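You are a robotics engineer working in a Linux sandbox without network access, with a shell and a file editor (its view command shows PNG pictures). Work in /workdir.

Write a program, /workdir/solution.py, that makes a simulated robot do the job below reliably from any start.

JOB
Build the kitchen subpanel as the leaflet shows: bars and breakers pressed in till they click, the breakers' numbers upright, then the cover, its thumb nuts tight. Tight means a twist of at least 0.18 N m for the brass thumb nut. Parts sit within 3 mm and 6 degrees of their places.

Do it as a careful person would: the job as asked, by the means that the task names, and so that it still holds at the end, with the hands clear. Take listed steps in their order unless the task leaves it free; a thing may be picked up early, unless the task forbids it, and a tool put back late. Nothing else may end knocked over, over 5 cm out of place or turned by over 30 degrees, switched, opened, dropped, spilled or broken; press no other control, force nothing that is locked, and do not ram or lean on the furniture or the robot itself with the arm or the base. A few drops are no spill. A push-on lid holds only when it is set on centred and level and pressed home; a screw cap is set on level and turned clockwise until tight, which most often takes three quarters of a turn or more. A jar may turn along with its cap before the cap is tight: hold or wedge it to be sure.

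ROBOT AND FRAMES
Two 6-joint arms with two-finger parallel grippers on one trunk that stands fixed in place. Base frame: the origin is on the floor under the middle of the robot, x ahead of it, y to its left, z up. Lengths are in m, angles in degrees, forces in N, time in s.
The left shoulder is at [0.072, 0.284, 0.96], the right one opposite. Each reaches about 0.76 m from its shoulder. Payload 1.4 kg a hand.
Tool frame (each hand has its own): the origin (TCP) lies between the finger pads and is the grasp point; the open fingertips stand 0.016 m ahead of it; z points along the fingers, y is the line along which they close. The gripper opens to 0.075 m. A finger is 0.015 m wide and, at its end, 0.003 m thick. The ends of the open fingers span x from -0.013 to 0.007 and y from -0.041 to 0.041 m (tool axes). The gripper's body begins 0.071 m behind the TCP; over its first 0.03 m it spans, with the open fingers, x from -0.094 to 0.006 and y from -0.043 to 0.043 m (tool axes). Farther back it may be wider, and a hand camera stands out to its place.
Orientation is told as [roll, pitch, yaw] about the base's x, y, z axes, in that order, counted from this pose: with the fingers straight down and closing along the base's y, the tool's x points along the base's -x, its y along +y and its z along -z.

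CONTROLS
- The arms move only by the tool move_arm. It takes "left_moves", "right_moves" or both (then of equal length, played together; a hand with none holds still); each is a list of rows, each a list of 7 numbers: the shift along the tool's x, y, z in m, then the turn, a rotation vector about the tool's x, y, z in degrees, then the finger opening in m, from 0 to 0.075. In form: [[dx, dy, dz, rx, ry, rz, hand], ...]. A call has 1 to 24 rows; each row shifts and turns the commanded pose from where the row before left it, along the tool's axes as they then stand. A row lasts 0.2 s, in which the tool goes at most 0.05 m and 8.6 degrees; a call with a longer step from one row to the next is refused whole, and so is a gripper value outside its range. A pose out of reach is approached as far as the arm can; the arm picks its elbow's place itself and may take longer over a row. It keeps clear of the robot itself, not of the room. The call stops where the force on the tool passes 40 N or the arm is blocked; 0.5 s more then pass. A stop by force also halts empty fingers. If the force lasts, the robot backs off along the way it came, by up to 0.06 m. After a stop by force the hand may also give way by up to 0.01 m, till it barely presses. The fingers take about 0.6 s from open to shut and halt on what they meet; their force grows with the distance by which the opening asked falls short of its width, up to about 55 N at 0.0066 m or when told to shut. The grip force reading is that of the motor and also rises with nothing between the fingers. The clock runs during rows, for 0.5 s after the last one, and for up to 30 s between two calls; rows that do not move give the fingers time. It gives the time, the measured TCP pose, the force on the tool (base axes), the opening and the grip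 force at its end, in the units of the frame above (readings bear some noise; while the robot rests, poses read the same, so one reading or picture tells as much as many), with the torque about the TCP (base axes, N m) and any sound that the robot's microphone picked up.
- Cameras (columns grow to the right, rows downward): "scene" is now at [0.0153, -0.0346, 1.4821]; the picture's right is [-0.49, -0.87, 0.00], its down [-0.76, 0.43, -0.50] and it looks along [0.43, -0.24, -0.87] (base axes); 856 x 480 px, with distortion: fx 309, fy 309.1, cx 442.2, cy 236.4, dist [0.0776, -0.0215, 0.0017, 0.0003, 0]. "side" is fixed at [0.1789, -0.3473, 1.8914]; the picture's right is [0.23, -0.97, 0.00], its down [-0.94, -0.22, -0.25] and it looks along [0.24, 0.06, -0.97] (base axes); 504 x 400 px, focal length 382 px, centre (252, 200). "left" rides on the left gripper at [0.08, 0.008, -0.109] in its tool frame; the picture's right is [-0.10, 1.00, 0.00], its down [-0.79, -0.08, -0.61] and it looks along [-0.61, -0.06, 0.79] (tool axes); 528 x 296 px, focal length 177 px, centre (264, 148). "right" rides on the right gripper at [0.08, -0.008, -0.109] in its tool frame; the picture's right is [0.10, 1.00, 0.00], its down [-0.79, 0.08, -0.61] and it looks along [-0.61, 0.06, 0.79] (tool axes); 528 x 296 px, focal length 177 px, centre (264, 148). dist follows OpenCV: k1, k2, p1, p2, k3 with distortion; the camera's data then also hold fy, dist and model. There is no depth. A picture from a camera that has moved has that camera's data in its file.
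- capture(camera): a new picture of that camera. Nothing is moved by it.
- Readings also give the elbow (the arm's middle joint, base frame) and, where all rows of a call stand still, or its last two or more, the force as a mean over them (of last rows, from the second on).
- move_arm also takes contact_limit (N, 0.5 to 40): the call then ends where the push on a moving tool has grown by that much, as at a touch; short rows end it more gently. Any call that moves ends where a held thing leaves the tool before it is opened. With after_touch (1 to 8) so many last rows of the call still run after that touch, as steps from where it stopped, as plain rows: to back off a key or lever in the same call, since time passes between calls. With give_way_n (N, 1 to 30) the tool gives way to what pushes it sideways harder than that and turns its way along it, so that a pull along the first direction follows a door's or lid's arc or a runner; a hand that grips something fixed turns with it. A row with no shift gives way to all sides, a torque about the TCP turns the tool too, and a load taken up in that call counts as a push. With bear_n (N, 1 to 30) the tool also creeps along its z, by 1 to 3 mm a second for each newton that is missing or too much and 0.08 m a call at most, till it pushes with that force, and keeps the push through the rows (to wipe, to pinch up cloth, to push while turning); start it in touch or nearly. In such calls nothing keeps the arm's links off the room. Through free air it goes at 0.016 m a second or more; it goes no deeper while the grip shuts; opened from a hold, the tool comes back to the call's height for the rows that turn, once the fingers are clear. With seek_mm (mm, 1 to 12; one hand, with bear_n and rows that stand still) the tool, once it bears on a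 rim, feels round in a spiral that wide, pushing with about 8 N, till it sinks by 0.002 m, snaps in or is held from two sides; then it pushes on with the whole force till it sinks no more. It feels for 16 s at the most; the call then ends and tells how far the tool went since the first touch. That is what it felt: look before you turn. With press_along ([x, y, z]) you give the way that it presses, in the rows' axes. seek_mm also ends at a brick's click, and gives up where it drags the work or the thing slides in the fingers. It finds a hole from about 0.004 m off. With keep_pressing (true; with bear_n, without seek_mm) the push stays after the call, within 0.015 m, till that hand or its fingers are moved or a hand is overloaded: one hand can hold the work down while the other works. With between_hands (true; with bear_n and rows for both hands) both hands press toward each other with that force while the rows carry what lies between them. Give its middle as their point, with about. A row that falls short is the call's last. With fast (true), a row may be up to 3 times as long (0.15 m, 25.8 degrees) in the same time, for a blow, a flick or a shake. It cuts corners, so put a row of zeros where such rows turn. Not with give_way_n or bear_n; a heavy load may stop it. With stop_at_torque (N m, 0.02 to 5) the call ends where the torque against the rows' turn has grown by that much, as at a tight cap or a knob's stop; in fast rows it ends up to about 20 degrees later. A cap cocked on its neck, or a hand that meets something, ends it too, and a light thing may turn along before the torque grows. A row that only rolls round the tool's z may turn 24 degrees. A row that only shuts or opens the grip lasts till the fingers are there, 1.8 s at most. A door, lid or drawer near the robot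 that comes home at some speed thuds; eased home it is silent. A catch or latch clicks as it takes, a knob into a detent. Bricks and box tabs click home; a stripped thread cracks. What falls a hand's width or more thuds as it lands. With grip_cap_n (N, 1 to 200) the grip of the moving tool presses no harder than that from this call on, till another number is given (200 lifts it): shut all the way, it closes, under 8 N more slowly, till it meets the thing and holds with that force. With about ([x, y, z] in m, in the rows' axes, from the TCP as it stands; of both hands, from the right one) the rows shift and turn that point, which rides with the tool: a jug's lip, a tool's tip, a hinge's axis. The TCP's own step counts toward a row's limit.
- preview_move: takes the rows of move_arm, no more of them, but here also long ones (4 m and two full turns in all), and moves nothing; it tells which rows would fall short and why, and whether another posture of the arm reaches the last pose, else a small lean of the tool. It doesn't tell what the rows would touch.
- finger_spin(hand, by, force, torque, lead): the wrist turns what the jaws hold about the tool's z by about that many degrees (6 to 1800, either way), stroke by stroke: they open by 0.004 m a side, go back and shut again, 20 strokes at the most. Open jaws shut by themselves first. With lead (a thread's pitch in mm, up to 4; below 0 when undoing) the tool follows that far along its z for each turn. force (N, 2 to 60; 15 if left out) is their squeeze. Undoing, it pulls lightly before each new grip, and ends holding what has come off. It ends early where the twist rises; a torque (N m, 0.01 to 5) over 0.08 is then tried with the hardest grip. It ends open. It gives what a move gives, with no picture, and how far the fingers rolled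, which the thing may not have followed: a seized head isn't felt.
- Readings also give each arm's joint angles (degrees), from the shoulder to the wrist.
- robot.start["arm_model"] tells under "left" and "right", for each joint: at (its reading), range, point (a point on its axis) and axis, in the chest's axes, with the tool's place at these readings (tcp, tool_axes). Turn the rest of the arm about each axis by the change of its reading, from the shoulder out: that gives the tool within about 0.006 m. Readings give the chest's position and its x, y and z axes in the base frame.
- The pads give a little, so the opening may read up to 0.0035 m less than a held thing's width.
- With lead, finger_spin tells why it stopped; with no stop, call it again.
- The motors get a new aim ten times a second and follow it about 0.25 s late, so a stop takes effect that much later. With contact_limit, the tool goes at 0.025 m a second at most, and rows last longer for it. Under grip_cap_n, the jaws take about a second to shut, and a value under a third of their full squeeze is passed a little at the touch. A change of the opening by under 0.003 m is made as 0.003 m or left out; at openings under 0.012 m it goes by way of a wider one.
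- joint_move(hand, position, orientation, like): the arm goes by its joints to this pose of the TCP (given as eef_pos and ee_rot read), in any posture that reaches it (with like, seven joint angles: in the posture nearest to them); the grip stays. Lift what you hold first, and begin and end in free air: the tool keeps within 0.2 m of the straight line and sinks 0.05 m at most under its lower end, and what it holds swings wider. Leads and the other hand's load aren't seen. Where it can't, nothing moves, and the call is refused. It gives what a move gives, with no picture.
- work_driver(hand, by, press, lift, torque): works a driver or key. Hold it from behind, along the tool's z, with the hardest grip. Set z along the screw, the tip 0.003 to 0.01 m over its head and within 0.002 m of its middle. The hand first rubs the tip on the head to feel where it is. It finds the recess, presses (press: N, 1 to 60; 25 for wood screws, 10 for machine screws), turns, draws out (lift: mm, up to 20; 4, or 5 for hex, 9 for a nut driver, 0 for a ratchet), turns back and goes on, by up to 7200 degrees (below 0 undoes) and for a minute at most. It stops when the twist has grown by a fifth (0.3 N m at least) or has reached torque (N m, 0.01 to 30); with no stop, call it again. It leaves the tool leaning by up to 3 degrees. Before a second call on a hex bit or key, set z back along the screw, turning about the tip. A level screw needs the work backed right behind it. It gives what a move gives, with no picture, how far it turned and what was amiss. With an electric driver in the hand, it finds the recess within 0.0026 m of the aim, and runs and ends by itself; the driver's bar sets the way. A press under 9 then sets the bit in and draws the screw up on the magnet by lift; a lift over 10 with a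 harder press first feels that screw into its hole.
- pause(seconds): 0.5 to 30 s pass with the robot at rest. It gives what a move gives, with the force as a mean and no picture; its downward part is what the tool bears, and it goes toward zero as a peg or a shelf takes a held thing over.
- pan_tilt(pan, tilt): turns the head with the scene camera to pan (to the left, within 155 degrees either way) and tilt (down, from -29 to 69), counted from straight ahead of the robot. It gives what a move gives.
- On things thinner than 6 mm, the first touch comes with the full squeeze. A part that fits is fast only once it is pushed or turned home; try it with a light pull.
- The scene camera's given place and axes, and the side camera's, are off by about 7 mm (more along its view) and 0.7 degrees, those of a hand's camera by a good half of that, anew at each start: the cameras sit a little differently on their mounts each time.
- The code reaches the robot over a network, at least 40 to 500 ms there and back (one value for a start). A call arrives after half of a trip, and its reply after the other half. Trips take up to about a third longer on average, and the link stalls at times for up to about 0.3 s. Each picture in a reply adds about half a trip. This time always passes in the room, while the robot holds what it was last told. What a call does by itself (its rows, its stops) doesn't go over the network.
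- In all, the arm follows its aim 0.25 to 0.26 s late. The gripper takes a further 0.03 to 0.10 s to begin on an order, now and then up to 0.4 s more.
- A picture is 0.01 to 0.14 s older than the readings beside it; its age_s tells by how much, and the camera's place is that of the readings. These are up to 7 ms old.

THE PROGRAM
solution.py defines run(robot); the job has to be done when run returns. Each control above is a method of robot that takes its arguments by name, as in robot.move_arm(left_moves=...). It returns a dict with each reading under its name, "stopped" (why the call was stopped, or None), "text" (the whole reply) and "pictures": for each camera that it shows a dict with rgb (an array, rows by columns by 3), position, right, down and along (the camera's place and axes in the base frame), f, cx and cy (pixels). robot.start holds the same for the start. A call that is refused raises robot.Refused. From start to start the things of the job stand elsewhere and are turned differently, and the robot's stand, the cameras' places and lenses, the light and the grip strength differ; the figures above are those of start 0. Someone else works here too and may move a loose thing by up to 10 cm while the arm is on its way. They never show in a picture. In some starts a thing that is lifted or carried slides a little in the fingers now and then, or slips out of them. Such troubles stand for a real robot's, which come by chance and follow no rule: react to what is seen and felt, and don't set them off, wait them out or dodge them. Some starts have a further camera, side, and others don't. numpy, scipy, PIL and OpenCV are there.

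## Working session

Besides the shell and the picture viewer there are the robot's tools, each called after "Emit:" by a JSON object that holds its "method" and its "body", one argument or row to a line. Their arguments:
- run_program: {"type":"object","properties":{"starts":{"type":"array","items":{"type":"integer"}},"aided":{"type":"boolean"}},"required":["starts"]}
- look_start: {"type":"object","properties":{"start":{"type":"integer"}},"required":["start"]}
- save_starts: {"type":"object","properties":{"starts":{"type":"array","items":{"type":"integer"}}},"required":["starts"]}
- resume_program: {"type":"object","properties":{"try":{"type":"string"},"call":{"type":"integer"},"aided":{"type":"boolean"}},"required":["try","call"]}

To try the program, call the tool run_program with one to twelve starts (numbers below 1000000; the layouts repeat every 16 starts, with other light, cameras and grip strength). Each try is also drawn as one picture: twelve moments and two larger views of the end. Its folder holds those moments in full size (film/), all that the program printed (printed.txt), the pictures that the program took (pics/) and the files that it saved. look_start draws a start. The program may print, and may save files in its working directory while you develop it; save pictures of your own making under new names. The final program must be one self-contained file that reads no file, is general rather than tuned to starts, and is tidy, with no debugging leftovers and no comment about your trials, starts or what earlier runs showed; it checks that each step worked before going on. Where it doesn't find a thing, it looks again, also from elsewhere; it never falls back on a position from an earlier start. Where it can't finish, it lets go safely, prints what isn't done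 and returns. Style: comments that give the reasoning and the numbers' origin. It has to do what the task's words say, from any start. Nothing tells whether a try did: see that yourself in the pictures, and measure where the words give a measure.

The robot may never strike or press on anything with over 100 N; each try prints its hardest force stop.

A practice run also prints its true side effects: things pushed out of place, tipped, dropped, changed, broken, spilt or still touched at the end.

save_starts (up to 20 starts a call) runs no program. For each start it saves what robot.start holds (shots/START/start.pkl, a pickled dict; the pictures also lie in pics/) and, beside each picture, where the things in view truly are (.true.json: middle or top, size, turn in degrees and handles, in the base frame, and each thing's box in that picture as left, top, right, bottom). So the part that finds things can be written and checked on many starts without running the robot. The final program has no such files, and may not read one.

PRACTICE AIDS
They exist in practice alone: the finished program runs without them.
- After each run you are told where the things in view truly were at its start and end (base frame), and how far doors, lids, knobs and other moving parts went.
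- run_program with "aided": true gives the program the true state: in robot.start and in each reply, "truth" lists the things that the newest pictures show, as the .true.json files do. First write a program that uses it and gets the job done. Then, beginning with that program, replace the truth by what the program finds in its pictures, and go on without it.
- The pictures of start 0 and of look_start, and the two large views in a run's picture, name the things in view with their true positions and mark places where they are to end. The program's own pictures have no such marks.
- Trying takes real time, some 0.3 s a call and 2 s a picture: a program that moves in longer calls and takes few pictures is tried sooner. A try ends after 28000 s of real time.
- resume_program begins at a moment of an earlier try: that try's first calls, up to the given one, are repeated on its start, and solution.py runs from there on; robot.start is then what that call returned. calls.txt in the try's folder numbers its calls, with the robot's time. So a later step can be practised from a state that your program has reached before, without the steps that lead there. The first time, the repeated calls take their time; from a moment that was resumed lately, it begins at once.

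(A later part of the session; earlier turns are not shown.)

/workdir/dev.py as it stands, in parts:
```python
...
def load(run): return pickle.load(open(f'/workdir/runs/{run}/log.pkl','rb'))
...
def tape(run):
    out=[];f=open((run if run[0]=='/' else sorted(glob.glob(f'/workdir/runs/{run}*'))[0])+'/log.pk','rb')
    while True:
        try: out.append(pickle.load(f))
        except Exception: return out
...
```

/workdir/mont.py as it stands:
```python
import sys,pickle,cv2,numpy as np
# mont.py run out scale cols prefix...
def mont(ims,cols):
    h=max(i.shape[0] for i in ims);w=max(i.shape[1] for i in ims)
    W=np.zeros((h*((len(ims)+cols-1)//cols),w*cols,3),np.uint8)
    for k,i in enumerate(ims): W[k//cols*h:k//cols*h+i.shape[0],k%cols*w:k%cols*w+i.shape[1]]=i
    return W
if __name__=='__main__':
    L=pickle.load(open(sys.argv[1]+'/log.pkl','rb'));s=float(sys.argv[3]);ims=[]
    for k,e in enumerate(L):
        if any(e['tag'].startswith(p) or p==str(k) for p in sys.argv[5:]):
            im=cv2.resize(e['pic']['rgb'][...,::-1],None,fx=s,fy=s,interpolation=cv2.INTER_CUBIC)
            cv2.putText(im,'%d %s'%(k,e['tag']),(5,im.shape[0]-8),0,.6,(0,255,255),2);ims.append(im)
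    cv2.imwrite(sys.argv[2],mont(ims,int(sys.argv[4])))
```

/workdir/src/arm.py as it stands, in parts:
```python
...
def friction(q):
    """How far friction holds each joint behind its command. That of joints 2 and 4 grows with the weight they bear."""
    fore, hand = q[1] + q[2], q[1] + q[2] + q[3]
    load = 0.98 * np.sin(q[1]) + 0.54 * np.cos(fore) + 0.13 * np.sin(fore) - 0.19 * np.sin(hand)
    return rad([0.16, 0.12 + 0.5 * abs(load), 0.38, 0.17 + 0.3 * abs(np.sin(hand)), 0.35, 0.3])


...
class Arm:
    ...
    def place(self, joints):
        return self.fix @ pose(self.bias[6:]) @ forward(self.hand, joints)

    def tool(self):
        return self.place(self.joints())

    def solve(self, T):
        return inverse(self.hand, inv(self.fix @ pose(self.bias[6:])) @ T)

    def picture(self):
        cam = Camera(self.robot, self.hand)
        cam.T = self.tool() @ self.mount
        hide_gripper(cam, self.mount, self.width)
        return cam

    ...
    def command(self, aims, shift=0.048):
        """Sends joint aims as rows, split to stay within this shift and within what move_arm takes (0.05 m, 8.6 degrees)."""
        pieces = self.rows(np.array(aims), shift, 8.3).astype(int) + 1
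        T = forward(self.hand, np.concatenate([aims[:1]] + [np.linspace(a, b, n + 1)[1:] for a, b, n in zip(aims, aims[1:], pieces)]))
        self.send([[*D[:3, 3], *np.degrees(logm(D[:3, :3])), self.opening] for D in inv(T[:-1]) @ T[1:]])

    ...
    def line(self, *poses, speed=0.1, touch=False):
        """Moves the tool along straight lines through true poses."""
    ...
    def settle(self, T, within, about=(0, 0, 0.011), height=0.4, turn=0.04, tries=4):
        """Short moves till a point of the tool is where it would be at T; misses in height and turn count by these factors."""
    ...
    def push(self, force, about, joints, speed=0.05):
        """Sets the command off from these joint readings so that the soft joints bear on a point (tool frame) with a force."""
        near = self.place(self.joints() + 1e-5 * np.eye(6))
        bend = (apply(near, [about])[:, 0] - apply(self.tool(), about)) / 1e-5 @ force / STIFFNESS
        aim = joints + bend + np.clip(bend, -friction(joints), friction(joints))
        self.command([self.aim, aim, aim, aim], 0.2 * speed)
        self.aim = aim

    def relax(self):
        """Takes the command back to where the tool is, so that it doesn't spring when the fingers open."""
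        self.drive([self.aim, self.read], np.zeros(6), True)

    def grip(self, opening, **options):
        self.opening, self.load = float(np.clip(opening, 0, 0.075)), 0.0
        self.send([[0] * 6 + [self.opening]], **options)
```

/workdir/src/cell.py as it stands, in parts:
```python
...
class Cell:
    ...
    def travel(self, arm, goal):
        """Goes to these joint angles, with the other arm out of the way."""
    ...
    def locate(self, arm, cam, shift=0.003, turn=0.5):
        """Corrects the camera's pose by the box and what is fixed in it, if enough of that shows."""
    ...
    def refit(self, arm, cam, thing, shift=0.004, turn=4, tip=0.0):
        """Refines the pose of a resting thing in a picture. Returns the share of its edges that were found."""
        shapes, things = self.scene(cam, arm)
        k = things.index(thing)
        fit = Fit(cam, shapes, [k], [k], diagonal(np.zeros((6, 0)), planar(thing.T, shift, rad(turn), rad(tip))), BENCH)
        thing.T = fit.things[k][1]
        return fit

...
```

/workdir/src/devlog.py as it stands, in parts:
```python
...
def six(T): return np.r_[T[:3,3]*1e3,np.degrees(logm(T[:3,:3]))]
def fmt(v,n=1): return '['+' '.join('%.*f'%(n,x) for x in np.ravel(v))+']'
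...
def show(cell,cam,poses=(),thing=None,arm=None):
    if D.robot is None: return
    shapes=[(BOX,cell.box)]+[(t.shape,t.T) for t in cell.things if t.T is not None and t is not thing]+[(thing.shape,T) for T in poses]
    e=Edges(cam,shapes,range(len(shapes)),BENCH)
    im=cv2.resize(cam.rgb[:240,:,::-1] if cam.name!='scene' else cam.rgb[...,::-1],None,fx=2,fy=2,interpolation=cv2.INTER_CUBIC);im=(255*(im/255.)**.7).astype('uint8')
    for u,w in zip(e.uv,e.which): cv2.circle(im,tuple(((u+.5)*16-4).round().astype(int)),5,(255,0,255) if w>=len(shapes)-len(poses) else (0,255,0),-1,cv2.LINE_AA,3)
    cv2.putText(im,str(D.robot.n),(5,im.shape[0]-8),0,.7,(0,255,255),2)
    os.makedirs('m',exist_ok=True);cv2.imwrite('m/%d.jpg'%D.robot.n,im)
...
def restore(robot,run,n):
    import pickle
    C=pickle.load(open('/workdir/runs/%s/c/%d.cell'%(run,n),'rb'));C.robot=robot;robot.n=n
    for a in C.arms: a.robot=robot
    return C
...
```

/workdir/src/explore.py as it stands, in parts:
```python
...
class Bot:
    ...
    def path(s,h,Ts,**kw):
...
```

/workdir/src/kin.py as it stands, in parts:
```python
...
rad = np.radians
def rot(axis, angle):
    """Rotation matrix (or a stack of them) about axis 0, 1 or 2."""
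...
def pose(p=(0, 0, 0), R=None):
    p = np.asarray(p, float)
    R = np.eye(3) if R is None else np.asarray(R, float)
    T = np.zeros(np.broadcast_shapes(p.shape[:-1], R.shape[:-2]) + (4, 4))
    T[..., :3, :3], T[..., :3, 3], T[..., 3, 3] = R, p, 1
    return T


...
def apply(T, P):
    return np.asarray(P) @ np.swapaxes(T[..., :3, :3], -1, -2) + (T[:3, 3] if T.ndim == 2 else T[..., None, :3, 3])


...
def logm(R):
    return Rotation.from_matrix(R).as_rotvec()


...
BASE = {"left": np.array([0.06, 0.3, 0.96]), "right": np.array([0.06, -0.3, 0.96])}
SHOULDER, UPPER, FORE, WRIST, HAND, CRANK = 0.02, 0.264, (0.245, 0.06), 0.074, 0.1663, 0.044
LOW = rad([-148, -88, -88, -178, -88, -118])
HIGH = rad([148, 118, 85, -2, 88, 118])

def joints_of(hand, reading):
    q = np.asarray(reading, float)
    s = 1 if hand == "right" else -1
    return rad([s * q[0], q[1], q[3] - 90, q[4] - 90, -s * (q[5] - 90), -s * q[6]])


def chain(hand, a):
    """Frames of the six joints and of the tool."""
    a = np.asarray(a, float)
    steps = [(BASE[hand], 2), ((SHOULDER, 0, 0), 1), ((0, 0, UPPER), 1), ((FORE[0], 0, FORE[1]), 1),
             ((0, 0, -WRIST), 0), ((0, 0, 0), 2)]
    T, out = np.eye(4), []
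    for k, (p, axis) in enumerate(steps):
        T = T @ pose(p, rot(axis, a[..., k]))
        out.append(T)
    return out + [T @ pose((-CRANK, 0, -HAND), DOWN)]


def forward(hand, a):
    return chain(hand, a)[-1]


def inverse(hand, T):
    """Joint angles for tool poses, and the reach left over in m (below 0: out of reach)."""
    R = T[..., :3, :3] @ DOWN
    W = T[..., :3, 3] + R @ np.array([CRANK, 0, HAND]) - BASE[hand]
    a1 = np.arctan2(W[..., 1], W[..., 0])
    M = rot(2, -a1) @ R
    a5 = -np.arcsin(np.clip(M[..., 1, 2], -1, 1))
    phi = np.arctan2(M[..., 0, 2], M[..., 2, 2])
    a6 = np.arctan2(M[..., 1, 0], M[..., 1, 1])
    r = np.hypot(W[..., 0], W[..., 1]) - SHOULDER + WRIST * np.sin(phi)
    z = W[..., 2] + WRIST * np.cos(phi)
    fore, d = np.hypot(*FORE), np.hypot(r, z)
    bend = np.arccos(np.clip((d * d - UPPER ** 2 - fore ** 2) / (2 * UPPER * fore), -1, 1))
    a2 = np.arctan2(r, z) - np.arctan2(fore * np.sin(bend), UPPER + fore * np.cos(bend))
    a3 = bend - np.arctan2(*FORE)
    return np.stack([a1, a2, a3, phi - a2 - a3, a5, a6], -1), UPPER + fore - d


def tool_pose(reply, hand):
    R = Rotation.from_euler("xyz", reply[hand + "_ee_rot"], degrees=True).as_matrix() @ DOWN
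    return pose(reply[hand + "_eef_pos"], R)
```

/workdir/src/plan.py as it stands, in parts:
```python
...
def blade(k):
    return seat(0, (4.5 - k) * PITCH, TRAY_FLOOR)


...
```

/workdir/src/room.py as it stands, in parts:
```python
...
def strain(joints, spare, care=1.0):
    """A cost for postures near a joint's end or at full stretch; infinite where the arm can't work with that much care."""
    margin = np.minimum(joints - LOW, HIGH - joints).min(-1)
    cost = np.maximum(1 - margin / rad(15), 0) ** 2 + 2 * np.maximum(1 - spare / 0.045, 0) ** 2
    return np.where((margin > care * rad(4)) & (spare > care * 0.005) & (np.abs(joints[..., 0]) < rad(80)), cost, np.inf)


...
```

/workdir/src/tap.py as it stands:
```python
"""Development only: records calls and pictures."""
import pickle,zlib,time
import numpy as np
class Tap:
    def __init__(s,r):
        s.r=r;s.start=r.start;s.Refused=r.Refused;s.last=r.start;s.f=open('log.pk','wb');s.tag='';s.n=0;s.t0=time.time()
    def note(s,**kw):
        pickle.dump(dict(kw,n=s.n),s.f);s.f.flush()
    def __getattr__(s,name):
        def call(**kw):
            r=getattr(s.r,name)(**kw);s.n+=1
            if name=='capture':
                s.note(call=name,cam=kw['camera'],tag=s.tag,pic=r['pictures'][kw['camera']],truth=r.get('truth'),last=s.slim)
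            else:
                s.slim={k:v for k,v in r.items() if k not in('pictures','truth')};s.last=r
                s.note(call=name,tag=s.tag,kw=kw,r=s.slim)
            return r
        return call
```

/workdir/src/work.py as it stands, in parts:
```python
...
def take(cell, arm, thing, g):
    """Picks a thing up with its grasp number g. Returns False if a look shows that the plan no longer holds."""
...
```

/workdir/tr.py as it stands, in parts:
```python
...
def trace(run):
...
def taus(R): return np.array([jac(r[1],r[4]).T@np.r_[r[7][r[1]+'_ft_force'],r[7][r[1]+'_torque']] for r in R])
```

View /workdir/v/a.png

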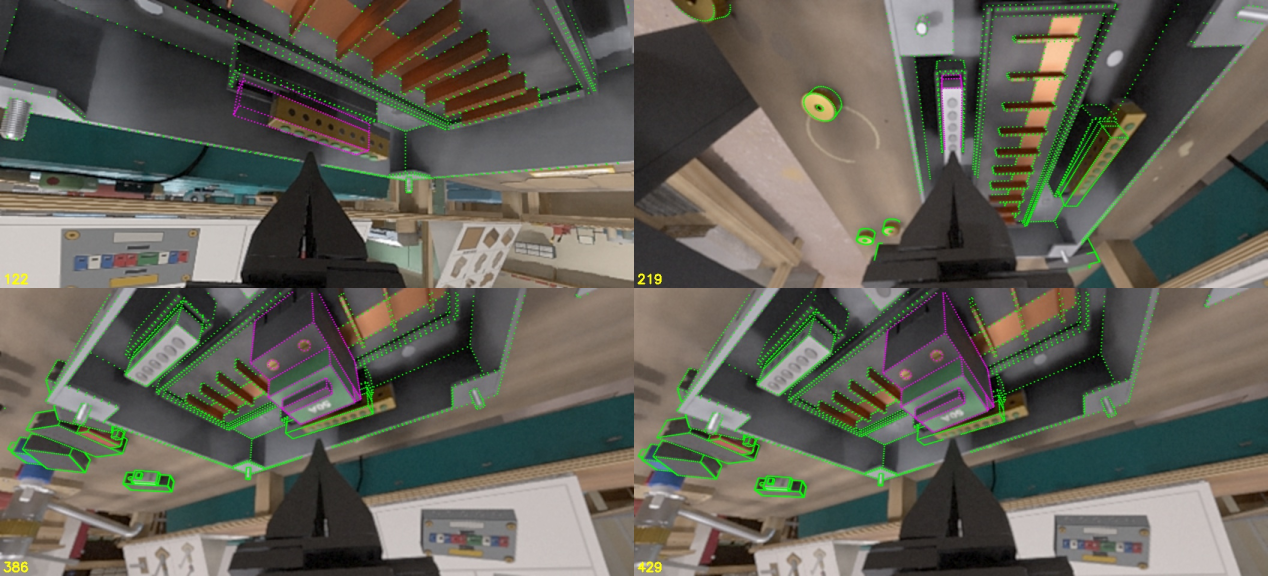

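```bash
cd /workdir && cat > tpress.py <<'E'
import sys;sys.path[:0]=['/workdir/src','/workdir']
from work import *
import pickle
C=pickle.load(open('runs/023_start12/c/401.cell','rb'))
def postures(arm,point):
    rng=np.random.default_rng(0);n=6000;away=np.arctan2(*(point-BASE[arm.hand])[1::-1])
    R=rot(2,away+rng.uniform(-.5,.5,n)+np.pi*rng.integers(2,size=n))@rot(1,rng.uniform(-1,1,n))@DOWN
    low=((R@FINGERS[:,:3].T)[:,2]-FINGERS[:,3]).argmin(1)
    tip=FINGERS[low,:3]*(1,0,1)
    tools=pose(point-(R@tip[...,None])[...,0]+FINGERS[low,3:4]*(0,0,1),R)
    q,spare=arm.solve(tools)
    F=chain(arm.hand,q);lev=np.stack([np.cross(F[k][:,:3,a],point-arm.bias[6:]-F[k][:,:3,3])[:,2] for k,a in enumerate((2,1,1,1,0,2))],1)
    ok=np.isfinite(strain(q,spare))
    return tools,q,spare,lev,ok
for name,p in(('green',(0,25.4,74)),('end',(0,114,74)),('ground',(68,0,47))):
  for arm in C.arms:
    tools,q,spare,lev,ok=postures(arm,apply(C.box,np.array(p)/1e3))
    bend=np.degrees(np.abs(lev)/STIFFNESS)*30
    c=np.where(ok,(bend[:,3:]**2).sum(1),np.inf)
    for k in np.argsort(c)[:1]: print(name,arm.hand,'lean %.0f'%np.degrees(np.arccos(-tools[k,2,2])),fmt(np.degrees(q[k]),0),'%.3f'%spare[k],fmt(bend[k]))
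E
python tpress.py; python tr.py 023_start12 388 400
```

```text
green left lean 19 [-30 71 -60 -30 3 9] 0.005 [0.0 11.5 6.2 3.0 0.1 0.1]
green right lean 26 [33 71 -60 -38 -0 -0] 0.005 [0.0 12.3 6.9 6.1 0.0 0.0]
end left lean 11 [-22 69 -56 -24 -1 -4] 0.008 [0.0 10.7 5.4 0.0 0.1 0.0]
end right lean 38 [40 73 -60 -52 -3 -4] 0.005 [0.0 13.4 8.0 10.3 0.8 0.0]
ground left lean 34 [-30 75 -59 -50 6 9] 0.006 [0.0 13.1 7.6 8.6 1.5 0.1]
ground right lean 36 [27 76 -59 -52 1 2] 0.006 [0.0 13.3 7.8 9.5 0.4 0.0]
388 l 2 dcmd [-0.00 0.00 -0.00 -0.65 -0.00 1.49] dq [-0.00 0.70 -0.72 0.08 -0.00 0.87] lag [0.25 0.52 0.38 -0.15 -0.24 0.23] dp [1.1 -1.4 -2.6] q 
389 l 1 dcmd [-0.05 0.86 0.27 -0.55 -0.14 -1.63] dq [0.05 0.12 0.15 -0.63 -0.16 -1.01] lag [0.15 1.26 0.50 -0.07 -0.22 -0.39] dp [1.7 0.0 -1.1] q 
390 l 3 dcmd [-0.05 0.60 0.34 0.49 0.91 0.15] dq [0.04 0.09 -0.09 0.00 -0.02 -0.20] lag [0.06 1.76 0.93 0.42 0.71 -0.03] dp [0.4 0.3 -0.4] q 
391 l 4 dcmd [0.22 1.19 0.58 0.26 0.49 -0.22] dq [0.05 0.37 -0.34 -0.12 0.23 0.04] lag [0.23 2.59 1.84 0.80 0.97 -0.29] dp [1.7 0.4 -1.4] q 
392 l 4 dcmd [0.18 1.08 0.55 0.23 0.39 -0.20] dq [-0.02 -0.11 0.36 -0.34 0.06 -0.07] lag [0.42 3.77 2.04 1.37 1.29 -0.43] dp [-0.1 0.1 -0.5] q 
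393 l 4 dcmd [0.24 1.43 0.73 0.19 0.52 -0.15] dq [0.01 0.08 0.14 -0.11 0.09 -0.00] lag [0.65 5.12 2.63 1.67 1.72 -0.57] dp [-0.2 0.5 -1.4] q 
394 l 4 dcmd [0.24 1.42 0.72 0.16 0.51 -0.13] dq [0.04 0.40 -0.58 0.48 -0.08 -0.11] lag [0.85 6.15 3.92 1.35 2.31 -0.60] dp [0.1 0.2 -1.2] q 
395 l 4 dcmd [0.24 1.43 0.71 0.09 0.55 -0.14] dq [-0.06 -0.15 0.60 -0.54 0.13 0.05] lag [1.15 7.72 4.03 1.98 2.72 -0.79] dp [-0.5 0.0 -1.2] q 
396 l 4 dcmd [0.23 1.42 0.71 0.19 0.48 -0.13] dq [0.02 0.25 -0.32 0.27 0.08 -0.01] lag [1.37 8.89 5.06 1.90 3.12 -0.91] dp [0.1 0.4 -1.0] q 
397 l 4 dcmd [0.23 1.42 0.70 0.09 0.48 -0.13] dq [0.04 0.53 0.02 0.25 -0.06 -0.02] lag [1.56 9.78 5.75 1.73 3.66 -1.02] dp [-2.0 1.4 -5.5] q 
398 l 4 dcmd [-1.59 -11.02 -5.70 -1.97 -4.27 1.19] dq [-0.04 -1.24 0.05 -0.24 -0.62 0.17] lag [0.00 0.00 0.00 0.00 0.00 0.00] dp [2.2 -3.8 12.0] q 
399 l 1 dcmd [0.00 0.00 0.00 0.00 0.00 0.00] dq [-0.06 0.04 -0.15 0.12 0.08 -0.03] lag [0.06 -0.04 0.15 -0.12 -0.08 0.03] dp [0.0 -0.4 0.3] q 
400 l 2 dcmd [0.00 -2.23 -3.62 4.96 -0.00 -0.00] dq [-0.01 -0.29 -3.95 5.26 0.31 -0.05] lag [0.07 -1.99 0.48 -0.42 -0.39 0.08] dp [-1.0 1.5 18.0] q 
```

```bash
cd /workdir && cat > sol_press.py <<'E'
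import sys,os,pickle,traceback
os.environ['OPENBLAS_NUM_THREADS']='1'
sys.path[:0]=['/workdir/src','/workdir']
from work import *
from tap import Tap
MODE='quick'
def postures(arm,point):
    rng=np.random.default_rng(0);n=6000;away=np.arctan2(*(point-BASE[arm.hand])[1::-1])
    R=rot(2,away+rng.uniform(-.5,.5,n)+np.pi*rng.integers(2,size=n))@rot(1,rng.uniform(-1,1,n))@DOWN
    low=((R@FINGERS[:,:3].T)[:,2]-FINGERS[:,3]).argmin(1)
    tip=FINGERS[low,:3]*(1,0,1)
    tools=pose(point-(R@tip[...,None])[...,0]+FINGERS[low,3:4]*(0,0,1),R)
    q,spare=arm.solve(tools)
    F=chain(arm.hand,q);lev=np.stack([np.cross(F[k][:,:3,a],point-arm.bias[6:]-F[k][:,:3,3])[:,2] for k,a in enumerate((2,1,1,1,0,2))],1)
    ok=np.isfinite(strain(q,spare))&(spare>.014)
    bend=np.degrees(np.abs(lev)/STIFFNESS)*30
    return tools[np.where(ok,(bend[:,3:]**2).sum(1),np.inf).argmin()]
def run(robot):
    cv2.setNumThreads(1)
    D.robot=robot=Tap(robot);C=restore(robot,'023_start12',401)
    arm=C.arms[0];thing=[t for t in C.things if t.name=='green breaker'][0];S=C.box@blade(3.5)
    spot=(0.003,0,.0603)
    T=postures(arm,apply(S,spot));arm.grip(0)
    C.travel(arm,arm.solve(up(T,.03))[0]);cam=arm.picture();C.locate(arm,cam);thing.T=S
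    fit=C.refit(arm,cam,thing,.002,2,3);note('seated',fmt(six(inv(S)@thing.T)),'%.2f'%fit.share.max(),'lean %.0f'%np.degrees(np.arccos(-T[2,2])),loud=True)
    tip=apply(inv(T),apply(S,spot));T=pose(apply(thing.T,spot)-apply(S,spot))@T
    arm.line(up(T,.008),speed=.05);arm.settle(up(T,.008),.0012,tip,.25,.01);arm.line(T,speed=.02,touch=True)
    joints=arm.solve(T)[0]-arm.bias[:6]
    def say(tag): note(tag,fmt((apply(arm.tool(),tip)-apply(T,tip))*1e3),fmt(arm.force),arm.reply.get('heard'),fmt(np.degrees(arm.aim-arm.read)),arm.reply['stopped'],loud=True)
    def aim(force):
        near=arm.place(arm.joints()+1e-5*np.eye(6))
        bend=(apply(near,[tip])[:,0]-apply(arm.tool(),tip))/1e-5@np.array([0,0,-force])/STIFFNESS
        return joints+bend+np.clip(bend,-friction(joints),friction(joints))
    try:
        for f in (4,10,16,20):
            arm.push(np.array([0,0,-f]),tip,joints);say(f)
        if MODE=='quick':
          for f,hold in ((26,1),(30,0),(30,1),(34,0),(34,1),(38,0),(38,1),(42,0),(42,1)):
            a=arm.aim;t0=robot.last['t']
            try: arm.command([a]+[aim(f)]*(1+hold)+[a])
            except Setback as s:
                say('stop');arm.push(np.array([0,0,-20]),tip,joints)
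            say('q%d/%d %.1fs'%(f,hold,robot.last['t']-t0))
            if arm.clicks>C.__dict__.setdefault('c0',arm.clicks-('snap' in str(arm.reply.get('heard')))): break
        if MODE=='bear':
          for k in range(4):
            d=(arm.tool()[:3,:3].T@[0,0,-1]).tolist()
            r=robot.move_arm(left_moves=[[0]*7]*12,bear_n=30,press_along=d,keep_pressing=True);arm.take(r);print(r['text'][:300]);say('bear')
    except Setback as s: say('SET')
    arm.relax();arm.line(up(arm.tool(),.03));cam=arm.picture();C.locate(arm,cam);C.refit(arm,cam,thing,.002,2,3);show(C,cam,[thing.T],thing)
E
cp sol_press.py solution.py
```

```text
(no output)
```

Emit:
{"method": "resume_program", "body": {
  "try": "023_start12",
  "call": 401
}}

```text
start 12: the program ran to its end; ended at 592 s after 32 calls; force stops 0; side effects: none; picture: runs/024_start12/film.png
truly, at the start (base frame, m): grey subpanel cover middle [0.493, 0.314, 0.74], turned 1.0 degrees; red breaker middle [0.501, -0.294, 0.742], turned -111.0 degrees; blue breaker middle [0.383, -0.263, 0.764], turned -91.0 degrees; white breaker middle [0.489, -0.21, 0.742], turned -164.0 degrees; wide green breaker middle [0.685, -0.214, 0.755], turned 123.0 degrees; red breaker middle [0.38, -0.22, 0.764], turned -92.0 degrees; red breaker middle [0.311, -0.377, 0.742], turned -176.0 degrees; blue breaker middle [0.486, -0.414, 0.742], turned 26.0 degrees; white breaker middle [0.632, -0.44, 0.742], turned -54.0 degrees; blue breaker middle [0.384, -0.339, 0.742], turned -24.0 degrees; short neutral bar middle [0.391, 0.161, 0.737], turned 167.0 degrees; short neutral bar middle [0.412, -0.004, 0.742], turned -108.0 degrees; long brass ground bar middle [0.345, -0.021, 0.737], turned 64.0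 degrees; brass thumb nut middle [0.364, 0.065, 0.738], turned -123.0 degrees; brass thumb nut middle [0.335, -0.168, 0.738], turned 171.0 degrees; brass thumb nut middle [0.318, 0.141, 0.738], turned 97.0 degrees
truly, at the end (base frame, m): grey subpanel cover middle [0.494, 0.316, 0.74], turned 1.0 degrees; red breaker middle [0.501, -0.294, 0.742], turned -111.0 degrees; blue breaker middle [0.383, -0.263, 0.764], turned -91.0 degrees; white breaker middle [0.489, -0.21, 0.742], turned -164.0 degrees; wide green breaker middle [0.55, 0.025, 0.779], turned -90.0 degrees; red breaker middle [0.38, -0.22, 0.764], turned -92.0 degrees; red breaker middle [0.311, -0.377, 0.742], turned -176.0 degrees; blue breaker middle [0.486, -0.414, 0.742], turned 26.0 degrees; white breaker middle [0.632, -0.44, 0.742], turned -54.0 degrees; blue breaker middle [0.384, -0.339, 0.742], turned -24.0 degrees; short neutral bar middle [0.482, -0.058, 0.766], turned 90.0 degrees; short neutral bar middle [0.482, 0.058, 0.766], turned -90.0 degrees; long brass ground bar middle [0.617, 0.023, 0.77], turned 90.0 degrees; brass thumb nut middle [0.364, 0.065, 0.738], turned -123.0 degrees; brass thumb nut middle [0.335, -0.168, 0.738], turned 171.0 degrees; brass thumb nut middle [0.318, 0.141, 0.738], turned 97.0 degrees
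.5] [4.6 -2.5 6.7] None [0.1 2.2 2.0 -0.2 -0.5 -0.3] None
412 t551 10 [-2.2 1.3 -1.3] [-3.3 1.7 10.9] None [0.1 4.2 3.3 0.5 -0.8 -0.0] None
413 t553 16 [-3.4 1.6 -3.8] [2.4 -1.3 16.9] snap [0.0 7.1 2.9 2.3 -0.9 -0.0] None
414 t554 20 [-3.7 1.7 -5.1] [-4.8 3.0 18.9] None [0.1 8.5 3.7 2.9 -1.0 -0.0] None
415 t556 q26/1 1.2s [-3.4 1.7 -5.1] [1.0 0.6 20.7] None [0.1 8.0 4.8 2.1 -1.0 -0.1] None
416 t557 q30/0 1.4s [-3.9 1.2 -5.3] [-4.3 3.8 20.2] None [0.3 8.3 4.2 2.6 -1.0 -0.1] None
417 t558 stop [-0.4 0.0 -0.0] [3.3 -2.6 5.6] None [0.0 0.0 0.0 0.0 0.0 0.0] stopped in row 5 (left hand): the arm was blocked (hand on something outside); the commanded pose is now the measured one
418 t562 q30/1 4.8s [-3.4 0.7 -7.5] [-2.9 1.6 23.5] None [0.1 8.7 3.0 4.0 -0.9 0.1] None
419 t563 stop [-1.0 0.3 -0.8] [-11.2 6.1 2.0] None [0.0 0.0 0.0 0.0 0.0 0.0] stopped in row 3 (left hand): the arm was blocked (hand on something outside); the commanded pose is now the measured one
420 t566 q34/0 4.6s [-3.3 0.9 -8.1] [-0.3 0.3 24.6] None [0.1 7.5 5.3 2.5 -1.0 0.2] None
421 t568 stop [-0.6 0.1 -1.1] [-10.6 6.8 5.3] None [0.0 0.0 0.0 0.0 0.0 0.0] stopped in row 4 (left hand): the arm was blocked (hand on something outside); the commanded pose is now the measured one
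422 t571 q34/1 4.5s [-2.0 -0.1 -7.1] [-4.2 2.5 23.6] None [0.2 7.2 6.0 2.1 -0.9 0.3] None
423 t572 stop [-0.1 -0.2 -2.2] [-9.9 6.3 4.6] None [0.0 0.0 0.0 0.0 0.0 0.0] stopped in row 3 (left hand): the arm was blocked (hand on something outside); the commanded pose is now the measured one
424 t576 q38/0 4.6s [-2.3 0.2 -7.9] [-2.0 0.8 24.0] None [0.0 7.8 4.6 3.1 -0.9 0.4] None
425 t577 stop [2.7 -2.7 -0.7] [-7.7 5.5 0.6] None [0.0 0.0 0.0 0.0 0.0 0.0] stopped in row 3 (left hand): the arm was blocked (hand on something outside); the commanded pose is now the measured one
426 t580 q38/1 4.7s [-2.4 -0.4 -8.2] [-2.9 1.9 22.9] None [-0.0 8.0 4.2 3.8 -0.6 0.3] None
427 t582 stop [5.2 -4.0 -1.5] [-8.0 3.9 2.2] None [0.0 0.0 0.0 0.0 0.0 0.0] stopped in row 3 (left hand): the arm was blocked (hand on something outside); the commanded pose is now the measured one
428 t585 q42/0 4.8s [-1.7 -0.7 -8.4] [-0.5 0.1 23.4] None [0.1 8.8 2.7 5.4 -0.7 0.3] None
429 t586 stop [4.6 -3.8 -0.0] [-10.8 6.6 0.4] None [0.0 0.0 0.0 0.0 0.0 0.0] stopped in row 4 (left hand): the arm was blocked (hand on something outside); the commanded pose is now the measured one
430 t590 q42/1 4.8s [0.1 -1.9 -8.6] [-2.4 1.6 23.1] None [0.0 8.4 3.4 5.5 -0.6 0.4] None
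```

```bash
cd /workdir && cat > t3.py <<'E'
import sys;sys.path[:0]=['/workdir/src','/workdir']
import dev
from devlog import *
rows=[]
for e in dev.tape('023_start12')[:900]:
    if e['call']!='move_arm': continue
    r=e['r'];h='left' if 'left_moves' in e['kw'] else 'right'
    q,sp=inverse(h,tool_pose(r,h));j=joints_of(h,r[h+'_joint angles'])
    D_=inv(tool_pose(r,h))@forward(h,j)
    rows.append(np.r_[sp,np.degrees(q-j),six(D_)])
rows=np.array(rows)
for a,b in((0,.008),(.008,.015),(.015,.03),(.03,.06),(.06,1)):
    m=(rows[:,0]>=a)&(rows[:,0]<b);print(a,m.sum(),fmt(rows[m,1:].mean(0),2),fmt(rows[m,1:].std(0),2))
print(r[h+'_joint angles'],r[h+'_eef_pos'],r[h+'_ee_rot'],r[h+'_elbow'])
E
python t3.py
```

```text
0 2 [-0.03 0.03 -0.08 0.03 0.05 -0.05 0.15 -0.27 0.14 0.01 -0.05 -0.08] [0.00 0.03 0.08 0.10 0.01 0.02 0.01 0.17 0.08 0.05 0.01 0.01]
0.008 30 [-0.00 -0.00 0.03 -0.01 0.00 -0.01 0.10 0.10 -0.11 -0.02 0.00 -0.02] [0.03 0.10 0.21 0.15 0.04 0.04 0.34 0.29 0.24 0.06 0.04 0.04]
0.015 29 [0.00 0.01 -0.03 0.01 -0.00 0.01 0.12 -0.01 0.03 -0.00 0.01 0.01] [0.04 0.06 0.12 0.10 0.04 0.04 0.26 0.36 0.29 0.05 0.06 0.05]
0.03 576 [-0.00 -0.00 0.01 -0.00 -0.00 -0.00 -0.01 0.01 0.01 -0.00 0.00 -0.00] [0.03 0.05 0.09 0.08 0.04 0.04 0.34 0.29 0.25 0.05 0.05 0.05]
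0.06 130 [-0.00 -0.00 0.01 -0.00 -0.00 -0.00 -0.05 -0.03 -0.01 0.00 -0.01 0.00] [0.04 0.05 0.06 0.07 0.05 0.05 0.27 0.24 0.20 0.05 0.05 0.05]
[21.1, 55.7, 0.0, 56.3, 48.4, 95.9, 19.7] [0.5547, 0.1119, 0.8313] [-1.3, -20.3, -0.1] [0.282, 0.2141, 1.1092]
```

```bash
cd /workdir && cat > t3.py <<'E'
import sys;sys.path[:0]=['/workdir/src','/workdir']
from tr import *
R=[r for r in trace('023_start12') if 145<=r[0]<=200]
tau=taus(R);last=None
for r,t in zip(R,tau):
    if last is not None and r[1]==last[1]: print(r[0],r[2],'dcmd',fmt(np.degrees(r[3]-last[3]),2),'dq',fmt(np.degrees(r[4]-last[4]),2),'tau/K',fmt(np.degrees(-t/STIFFNESS),2))
    last=r
E
python t3.py
```

```text
146 6 dcmd [11.39 4.04 -7.03 1.78 2.51 7.73] dq [11.06 2.89 -8.28 2.11 2.30 7.51] tau/K [0.45 0.76 0.83 1.90 1.06 0.28]
148 2 dcmd [0.00 1.08 0.05 -0.65 -0.00 -0.00] dq [-0.06 0.40 0.86 -0.89 -0.00 0.16] tau/K [-0.29 -0.16 -0.61 -2.36 -0.67 -0.47]
149 2 dcmd [0.00 -0.00 0.00 -0.48 0.00 -0.00] dq [-0.00 0.12 0.21 -0.11 -0.03 0.10] tau/K [-0.23 -0.41 -0.75 -2.43 -0.29 -0.59]
150 2 dcmd [0.00 -0.00 0.00 -0.53 0.00 -0.83] dq [0.01 0.51 -0.22 -0.61 0.06 -0.51] tau/K [-0.12 -0.65 -1.29 -4.33 0.60 -1.47]
152 2 dcmd [0.00 -0.00 0.00 -0.47 -1.40 -0.00] dq [0.01 -0.03 -0.17 -0.04 -0.34 -0.19] tau/K [0.11 0.60 0.93 2.73 0.22 0.59]
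153 2 dcmd [0.00 -0.00 0.00 -0.20 -0.39 0.90] dq [-0.04 -0.05 0.15 -0.14 -0.04 0.55] tau/K [0.12 1.19 1.22 2.74 0.01 1.11]
154 2 dcmd [0.00 -0.00 0.00 -0.21 -0.33 0.00] dq [0.08 0.05 -0.02 -0.01 -0.14 0.02] tau/K [-0.28 0.39 -0.28 -2.12 -1.07 -0.28]
156 2 dcmd [0.00 -0.00 0.00 -0.25 -0.58 0.00] dq [0.12 -0.05 0.06 0.06 -0.42 0.00] tau/K [-0.22 0.52 0.03 -1.14 -1.06 -0.15]
157 2 dcmd [0.00 -0.00 0.00 -0.36 -0.46 0.01] dq [-0.12 0.02 -0.02 -0.00 0.00 0.02] tau/K [-0.20 0.48 0.21 -0.25 -1.21 0.19]
158 2 dcmd [0.00 -0.00 0.00 -0.35 -0.46 0.01] dq [0.16 0.05 -0.13 0.09 -0.50 0.06] tau/K [-0.17 0.11 -0.49 -2.47 -1.13 -0.36]
160 2 dcmd [0.00 -0.00 0.00 -0.42 -0.67 0.01] dq [0.18 -0.06 0.08 -0.15 -0.52 0.05] tau/K [-0.12 0.97 0.89 1.65 -1.23 0.81]
161 2 dcmd [0.00 -0.00 0.00 -0.30 -0.62 -0.81] dq [0.04 0.12 -0.20 0.18 -0.22 -0.33] tau/K [-0.86 -0.53 -1.42 -5.18 -2.51 -1.28]
162 2 dcmd [0.00 -0.00 0.00 -0.33 -0.49 0.01] dq [0.11 -0.08 0.13 -0.14 -0.31 -0.10] tau/K [-0.44 0.92 0.35 -0.64 -2.08 0.04]
164 2 dcmd [0.00 -0.00 0.00 -0.37 -0.58 0.01] dq [0.15 -0.08 0.06 -0.05 -0.45 -0.12] tau/K [-0.29 1.16 0.68 0.17 -1.98 0.25]
165 2 dcmd [0.00 -0.00 0.00 -0.34 -0.51 0.01] dq [0.01 -0.04 0.08 -0.10 -0.08 -0.00] tau/K [-0.76 0.62 -0.11 -2.13 -2.79 -0.15]
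166 2 dcmd [0.00 -0.00 0.00 -0.31 -0.45 0.01] dq [-0.01 0.02 -0.07 0.04 0.01 0.11] tau/K [-0.63 0.47 -0.14 -1.89 -2.63 -0.21]
168 2 dcmd [0.00 -0.00 0.00 -0.30 -0.55 -0.32] dq [0.06 -0.06 0.11 -0.08 -0.24 -0.25] tau/K [-0.81 0.57 -0.02 -1.57 -3.17 -0.04]
169 2 dcmd [-1.02 -0.08 0.03 -0.27 2.18 0.96] dq [-0.42 -0.05 0.09 -0.16 1.11 0.68] tau/K [-1.21 1.07 0.64 0.23 -3.80 0.80]
170 2 dcmd [-0.48 -0.04 0.02 -0.21 0.03 -0.83] dq [-0.22 -0.15 0.32 -0.24 0.40 -0.30] tau/K [-1.37 0.89 0.24 -1.11 -3.75 0.15]
172 2 dcmd [-0.09 -1.68 3.24 -3.38 -0.77 -0.10] dq [-0.05 -1.31 2.58 -2.30 0.09 -0.31] tau/K [-1.32 1.60 1.26 1.81 -3.90 1.01]
173 5 dcmd [0.15 3.02 -0.32 0.45 -0.77 0.40] dq [-0.00 0.37 -0.40 0.33 -0.08 0.09] tau/K [-1.62 1.76 -0.40 -5.77 -4.97 -0.78]
174 1 dcmd [0.06 -2.80 -0.32 1.08 1.58 -0.19] dq [-0.01 -0.23 0.07 0.05 0.19 -0.09] tau/K [-0.95 -0.01 -0.59 -2.78 -3.09 -0.56]
175 1 dcmd [0.07 -1.60 -0.28 0.41 -0.84 0.32] dq [-0.82 -0.15 -0.87 -1.32 -2.73 0.45] tau/K [-0.49 0.22 0.31 0.76 -1.72 0.83]
176 1 dcmd [1.04 1.98 0.80 1.43 2.47 -0.84] dq [0.33 0.04 0.18 -0.14 0.41 -0.26] tau/K [0.70 2.17 2.37 5.46 1.75 0.85]
177 1 dcmd [0.77 0.08 0.38 1.40 1.66 -0.06] dq [0.59 -0.22 0.75 0.56 1.16 -0.35] tau/K [0.27 0.48 -0.03 -1.11 0.93 -0.83]
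178 2 dcmd [0.00 -0.00 0.00 0.69 0.87 0.01] dq [0.01 0.15 -0.20 0.49 0.78 -0.19] tau/K [0.57 1.48 1.34 2.56 1.49 0.34]
180 2 dcmd [0.00 -0.00 0.00 0.78 1.25 0.70] dq [0.30 -0.09 0.37 0.87 1.67 0.25] tau/K [0.14 0.35 0.05 -0.62 0.25 0.10]
181 2 dcmd [0.00 -0.00 0.00 -0.88 -1.71 -0.01] dq [-0.05 0.07 0.23 -0.40 -0.67 -0.00] tau/K [0.20 -0.04 -0.63 -2.69 0.40 -0.64]
182 2 dcmd [0.00 -0.00 0.00 -0.47 -0.50 -0.00] dq [-0.00 -0.03 0.05 -0.22 -0.10 0.02] tau/K [-0.02 -0.02 -0.68 -2.96 0.02 -0.63]
184 2 dcmd [0.00 -0.00 0.00 -0.35 -0.67 0.00] dq [0.05 -0.00 -0.10 0.09 -0.36 -0.03] tau/K [-0.01 0.63 0.13 -1.02 -0.67 -0.13]
185 2 dcmd [0.00 -0.00 0.00 -0.31 -0.31 0.00] dq [-0.07 -0.02 0.06 -0.09 -0.08 -0.02] tau/K [0.20 0.12 -0.71 -3.43 0.18 -1.04]
186 2 dcmd [0.00 -0.00 0.00 -0.27 -0.23 0.00] dq [0.14 -0.10 0.48 -0.56 -0.25 -0.01] tau/K [0.26 1.59 1.27 1.81 -0.24 0.87]
188 2 dcmd [0.00 -0.00 0.00 -0.39 -0.48 0.01] dq [-0.05 0.07 -0.17 0.18 -0.05 0.05] tau/K [-0.27 0.38 -0.48 -2.95 -1.22 -0.54]
189 2 dcmd [0.00 -0.00 0.00 -0.30 -0.41 0.01] dq [0.07 -0.06 -0.03 -0.00 -0.30 0.05] tau/K [0.05 0.90 0.38 -0.57 -0.65 -0.06]
190 2 dcmd [0.00 -0.00 0.00 -0.22 -0.16 0.01] dq [0.00 0.03 -0.03 0.05 0.08 -0.01] tau/K [-0.16 0.22 -0.42 -2.46 -0.97 -0.37]
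192 2 dcmd [0.00 -0.00 0.00 -0.30 -0.51 0.01] dq [0.04 0.15 -0.45 0.37 -0.41 0.09] tau/K [-0.58 0.16 -0.83 -4.11 -2.15 -0.81]
193 2 dcmd [0.00 -0.00 0.00 -0.22 -0.18 0.01] dq [0.07 0.00 -0.04 -0.00 -0.22 0.04] tau/K [-0.12 0.28 -0.43 -2.68 -0.88 -0.56]
194 2 dcmd [-0.00 -0.00 0.00 -0.00 -0.27 -1.25] dq [0.14 0.06 -0.12 0.15 -0.49 -0.82] tau/K [-0.45 0.45 -0.63 -3.84 -1.94 -0.99]
196 2 dcmd [0.00 -0.00 0.00 -0.27 -0.58 0.01] dq [0.10 -0.09 0.14 -0.13 -0.32 -0.18] tau/K [-0.16 1.29 0.77 0.24 -1.28 0.15]
197 2 dcmd [-1.05 -0.04 0.02 -0.27 2.28 1.25] dq [-0.54 -0.01 0.17 -0.20 1.44 0.86] tau/K [-0.58 0.67 0.10 -1.28 -1.92 0.29]
198 2 dcmd [-0.47 -0.02 0.01 -0.28 0.02 0.00] dq [-0.23 -0.00 -0.01 0.00 0.51 0.10] tau/K [-0.68 0.31 -0.25 -1.97 -1.75 -0.08]
200 2 dcmd [-0.06 1.16 -0.80 -0.74 -0.63 0.02] dq [-0.09 0.15 -0.11 0.02 0.08 -0.02] tau/K [-1.05 0.45 -1.16 -6.16 -2.85 -1.18]
```

```bash
cd /workdir && cp -r src src_v1 && python - <<'E'
import re
p='src/kin.py';s=open(p).read()
s=s.replace('''def joints_of(hand, reading):
    q = np.asarray(reading, float)
    s = 1 if hand == "right" else -1
    return rad([s * q[0], q[1], q[3] - 90, q[4] - 90, -s * (q[5] - 90), -s * q[6]])


''','')
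s=s.replace('''    steps = [(BASE[hand], 2), ((SHOULDER, 0, 0), 1), ((0, 0, UPPER), 1), ((FORE[0], 0, FORE[1]), 1),
             ((0, 0, -WRIST), 0), ((0, 0, 0), 2)]
    T, out = np.eye(4), []
    for k, (p, axis) in enumerate(steps):
        T = T @ pose(p, rot(axis, a[..., k]))
''','''    T, out = np.eye(4), []
    for k, p in enumerate([BASE[hand], (SHOULDER, 0, 0), (0, 0, UPPER), (FORE[0], 0, FORE[1]), (0, 0, -WRIST), (0, 0, 0)]):
        T = T @ pose(p, rot(AXES[k], a[..., k]))
''')
s=s.replace('''LOW = rad(''','''AXES = (2, 1, 1, 1, 0, 2)
LOW = rad(''')
s=s.replace('''def inverse(hand, T):''','''def jacobian(hand, a, point=(0, 0, 0)):
    """The shift of a point (tool frame) and the turn, in the base's axes, per radian of each joint."""
    frames = chain(hand, a)
    tip = (frames[-1][..., :3, :3] @ np.asarray(point, float)[..., None])[..., 0] + frames[-1][..., :3, 3]
    return np.stack([np.concatenate([np.cross(F[..., :3, k], tip - F[..., :3, 3]), F[..., :3, k]], -1) for F, k in zip(frames, AXES)], -1)


def offset(A, B, point=(0, 0, 0)):
    """The shift of a point and the turn, in the base's axes, from pose A to pose B."""
    return np.r_[apply(B, point) - apply(A, point), logm(B[:3, :3] @ A[:3, :3].T)]


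def inverse(hand, T):''')
s+='''

def reading(reply, hand):
    """The joint angles in a reply. Angles come rounded to 0.1 degree and the place to 0.1 mm, so all are weighed together."""
    q, s = reply[hand + "_joint angles"], 1 if hand == "right" else -1
    q = rad([s * q[0], q[1], q[3] - 90, q[4] - 90, -s * (q[5] - 90), -s * q[6]])
    weights = np.repeat([rad(0.1) / 0.0001, 1], 3)
    J = jacobian(hand, q) * weights[:, None]
    return q + np.linalg.solve(J.T @ J + np.eye(6), J.T @ (offset(forward(hand, q), tool_pose(reply, hand)) * weights))
'''
open(p,'w').write(s)
E
cat > t3.py <<'E'
import sys;sys.path[:0]=['/workdir/src','/workdir']
import dev
from kin import *
rows=[]
for e in dev.tape('023_start12')[:900]:
    if e['call']!='move_arm': continue
    r=e['r'];h='left' if 'left_moves' in e['kw'] else 'right'
    q=reading(r,h);rows.append(offset(tool_pose(r,h),forward(h,q))*[1e3,1e3,1e3,57,57,57])
print(np.mean(rows,0).round(3),np.std(rows,0).round(3))
E
python t3.py
```

```text
[ 0.     0.    -0.     0.001  0.001  0.001] [0.009 0.007 0.006 0.023 0.029 0.024]
```

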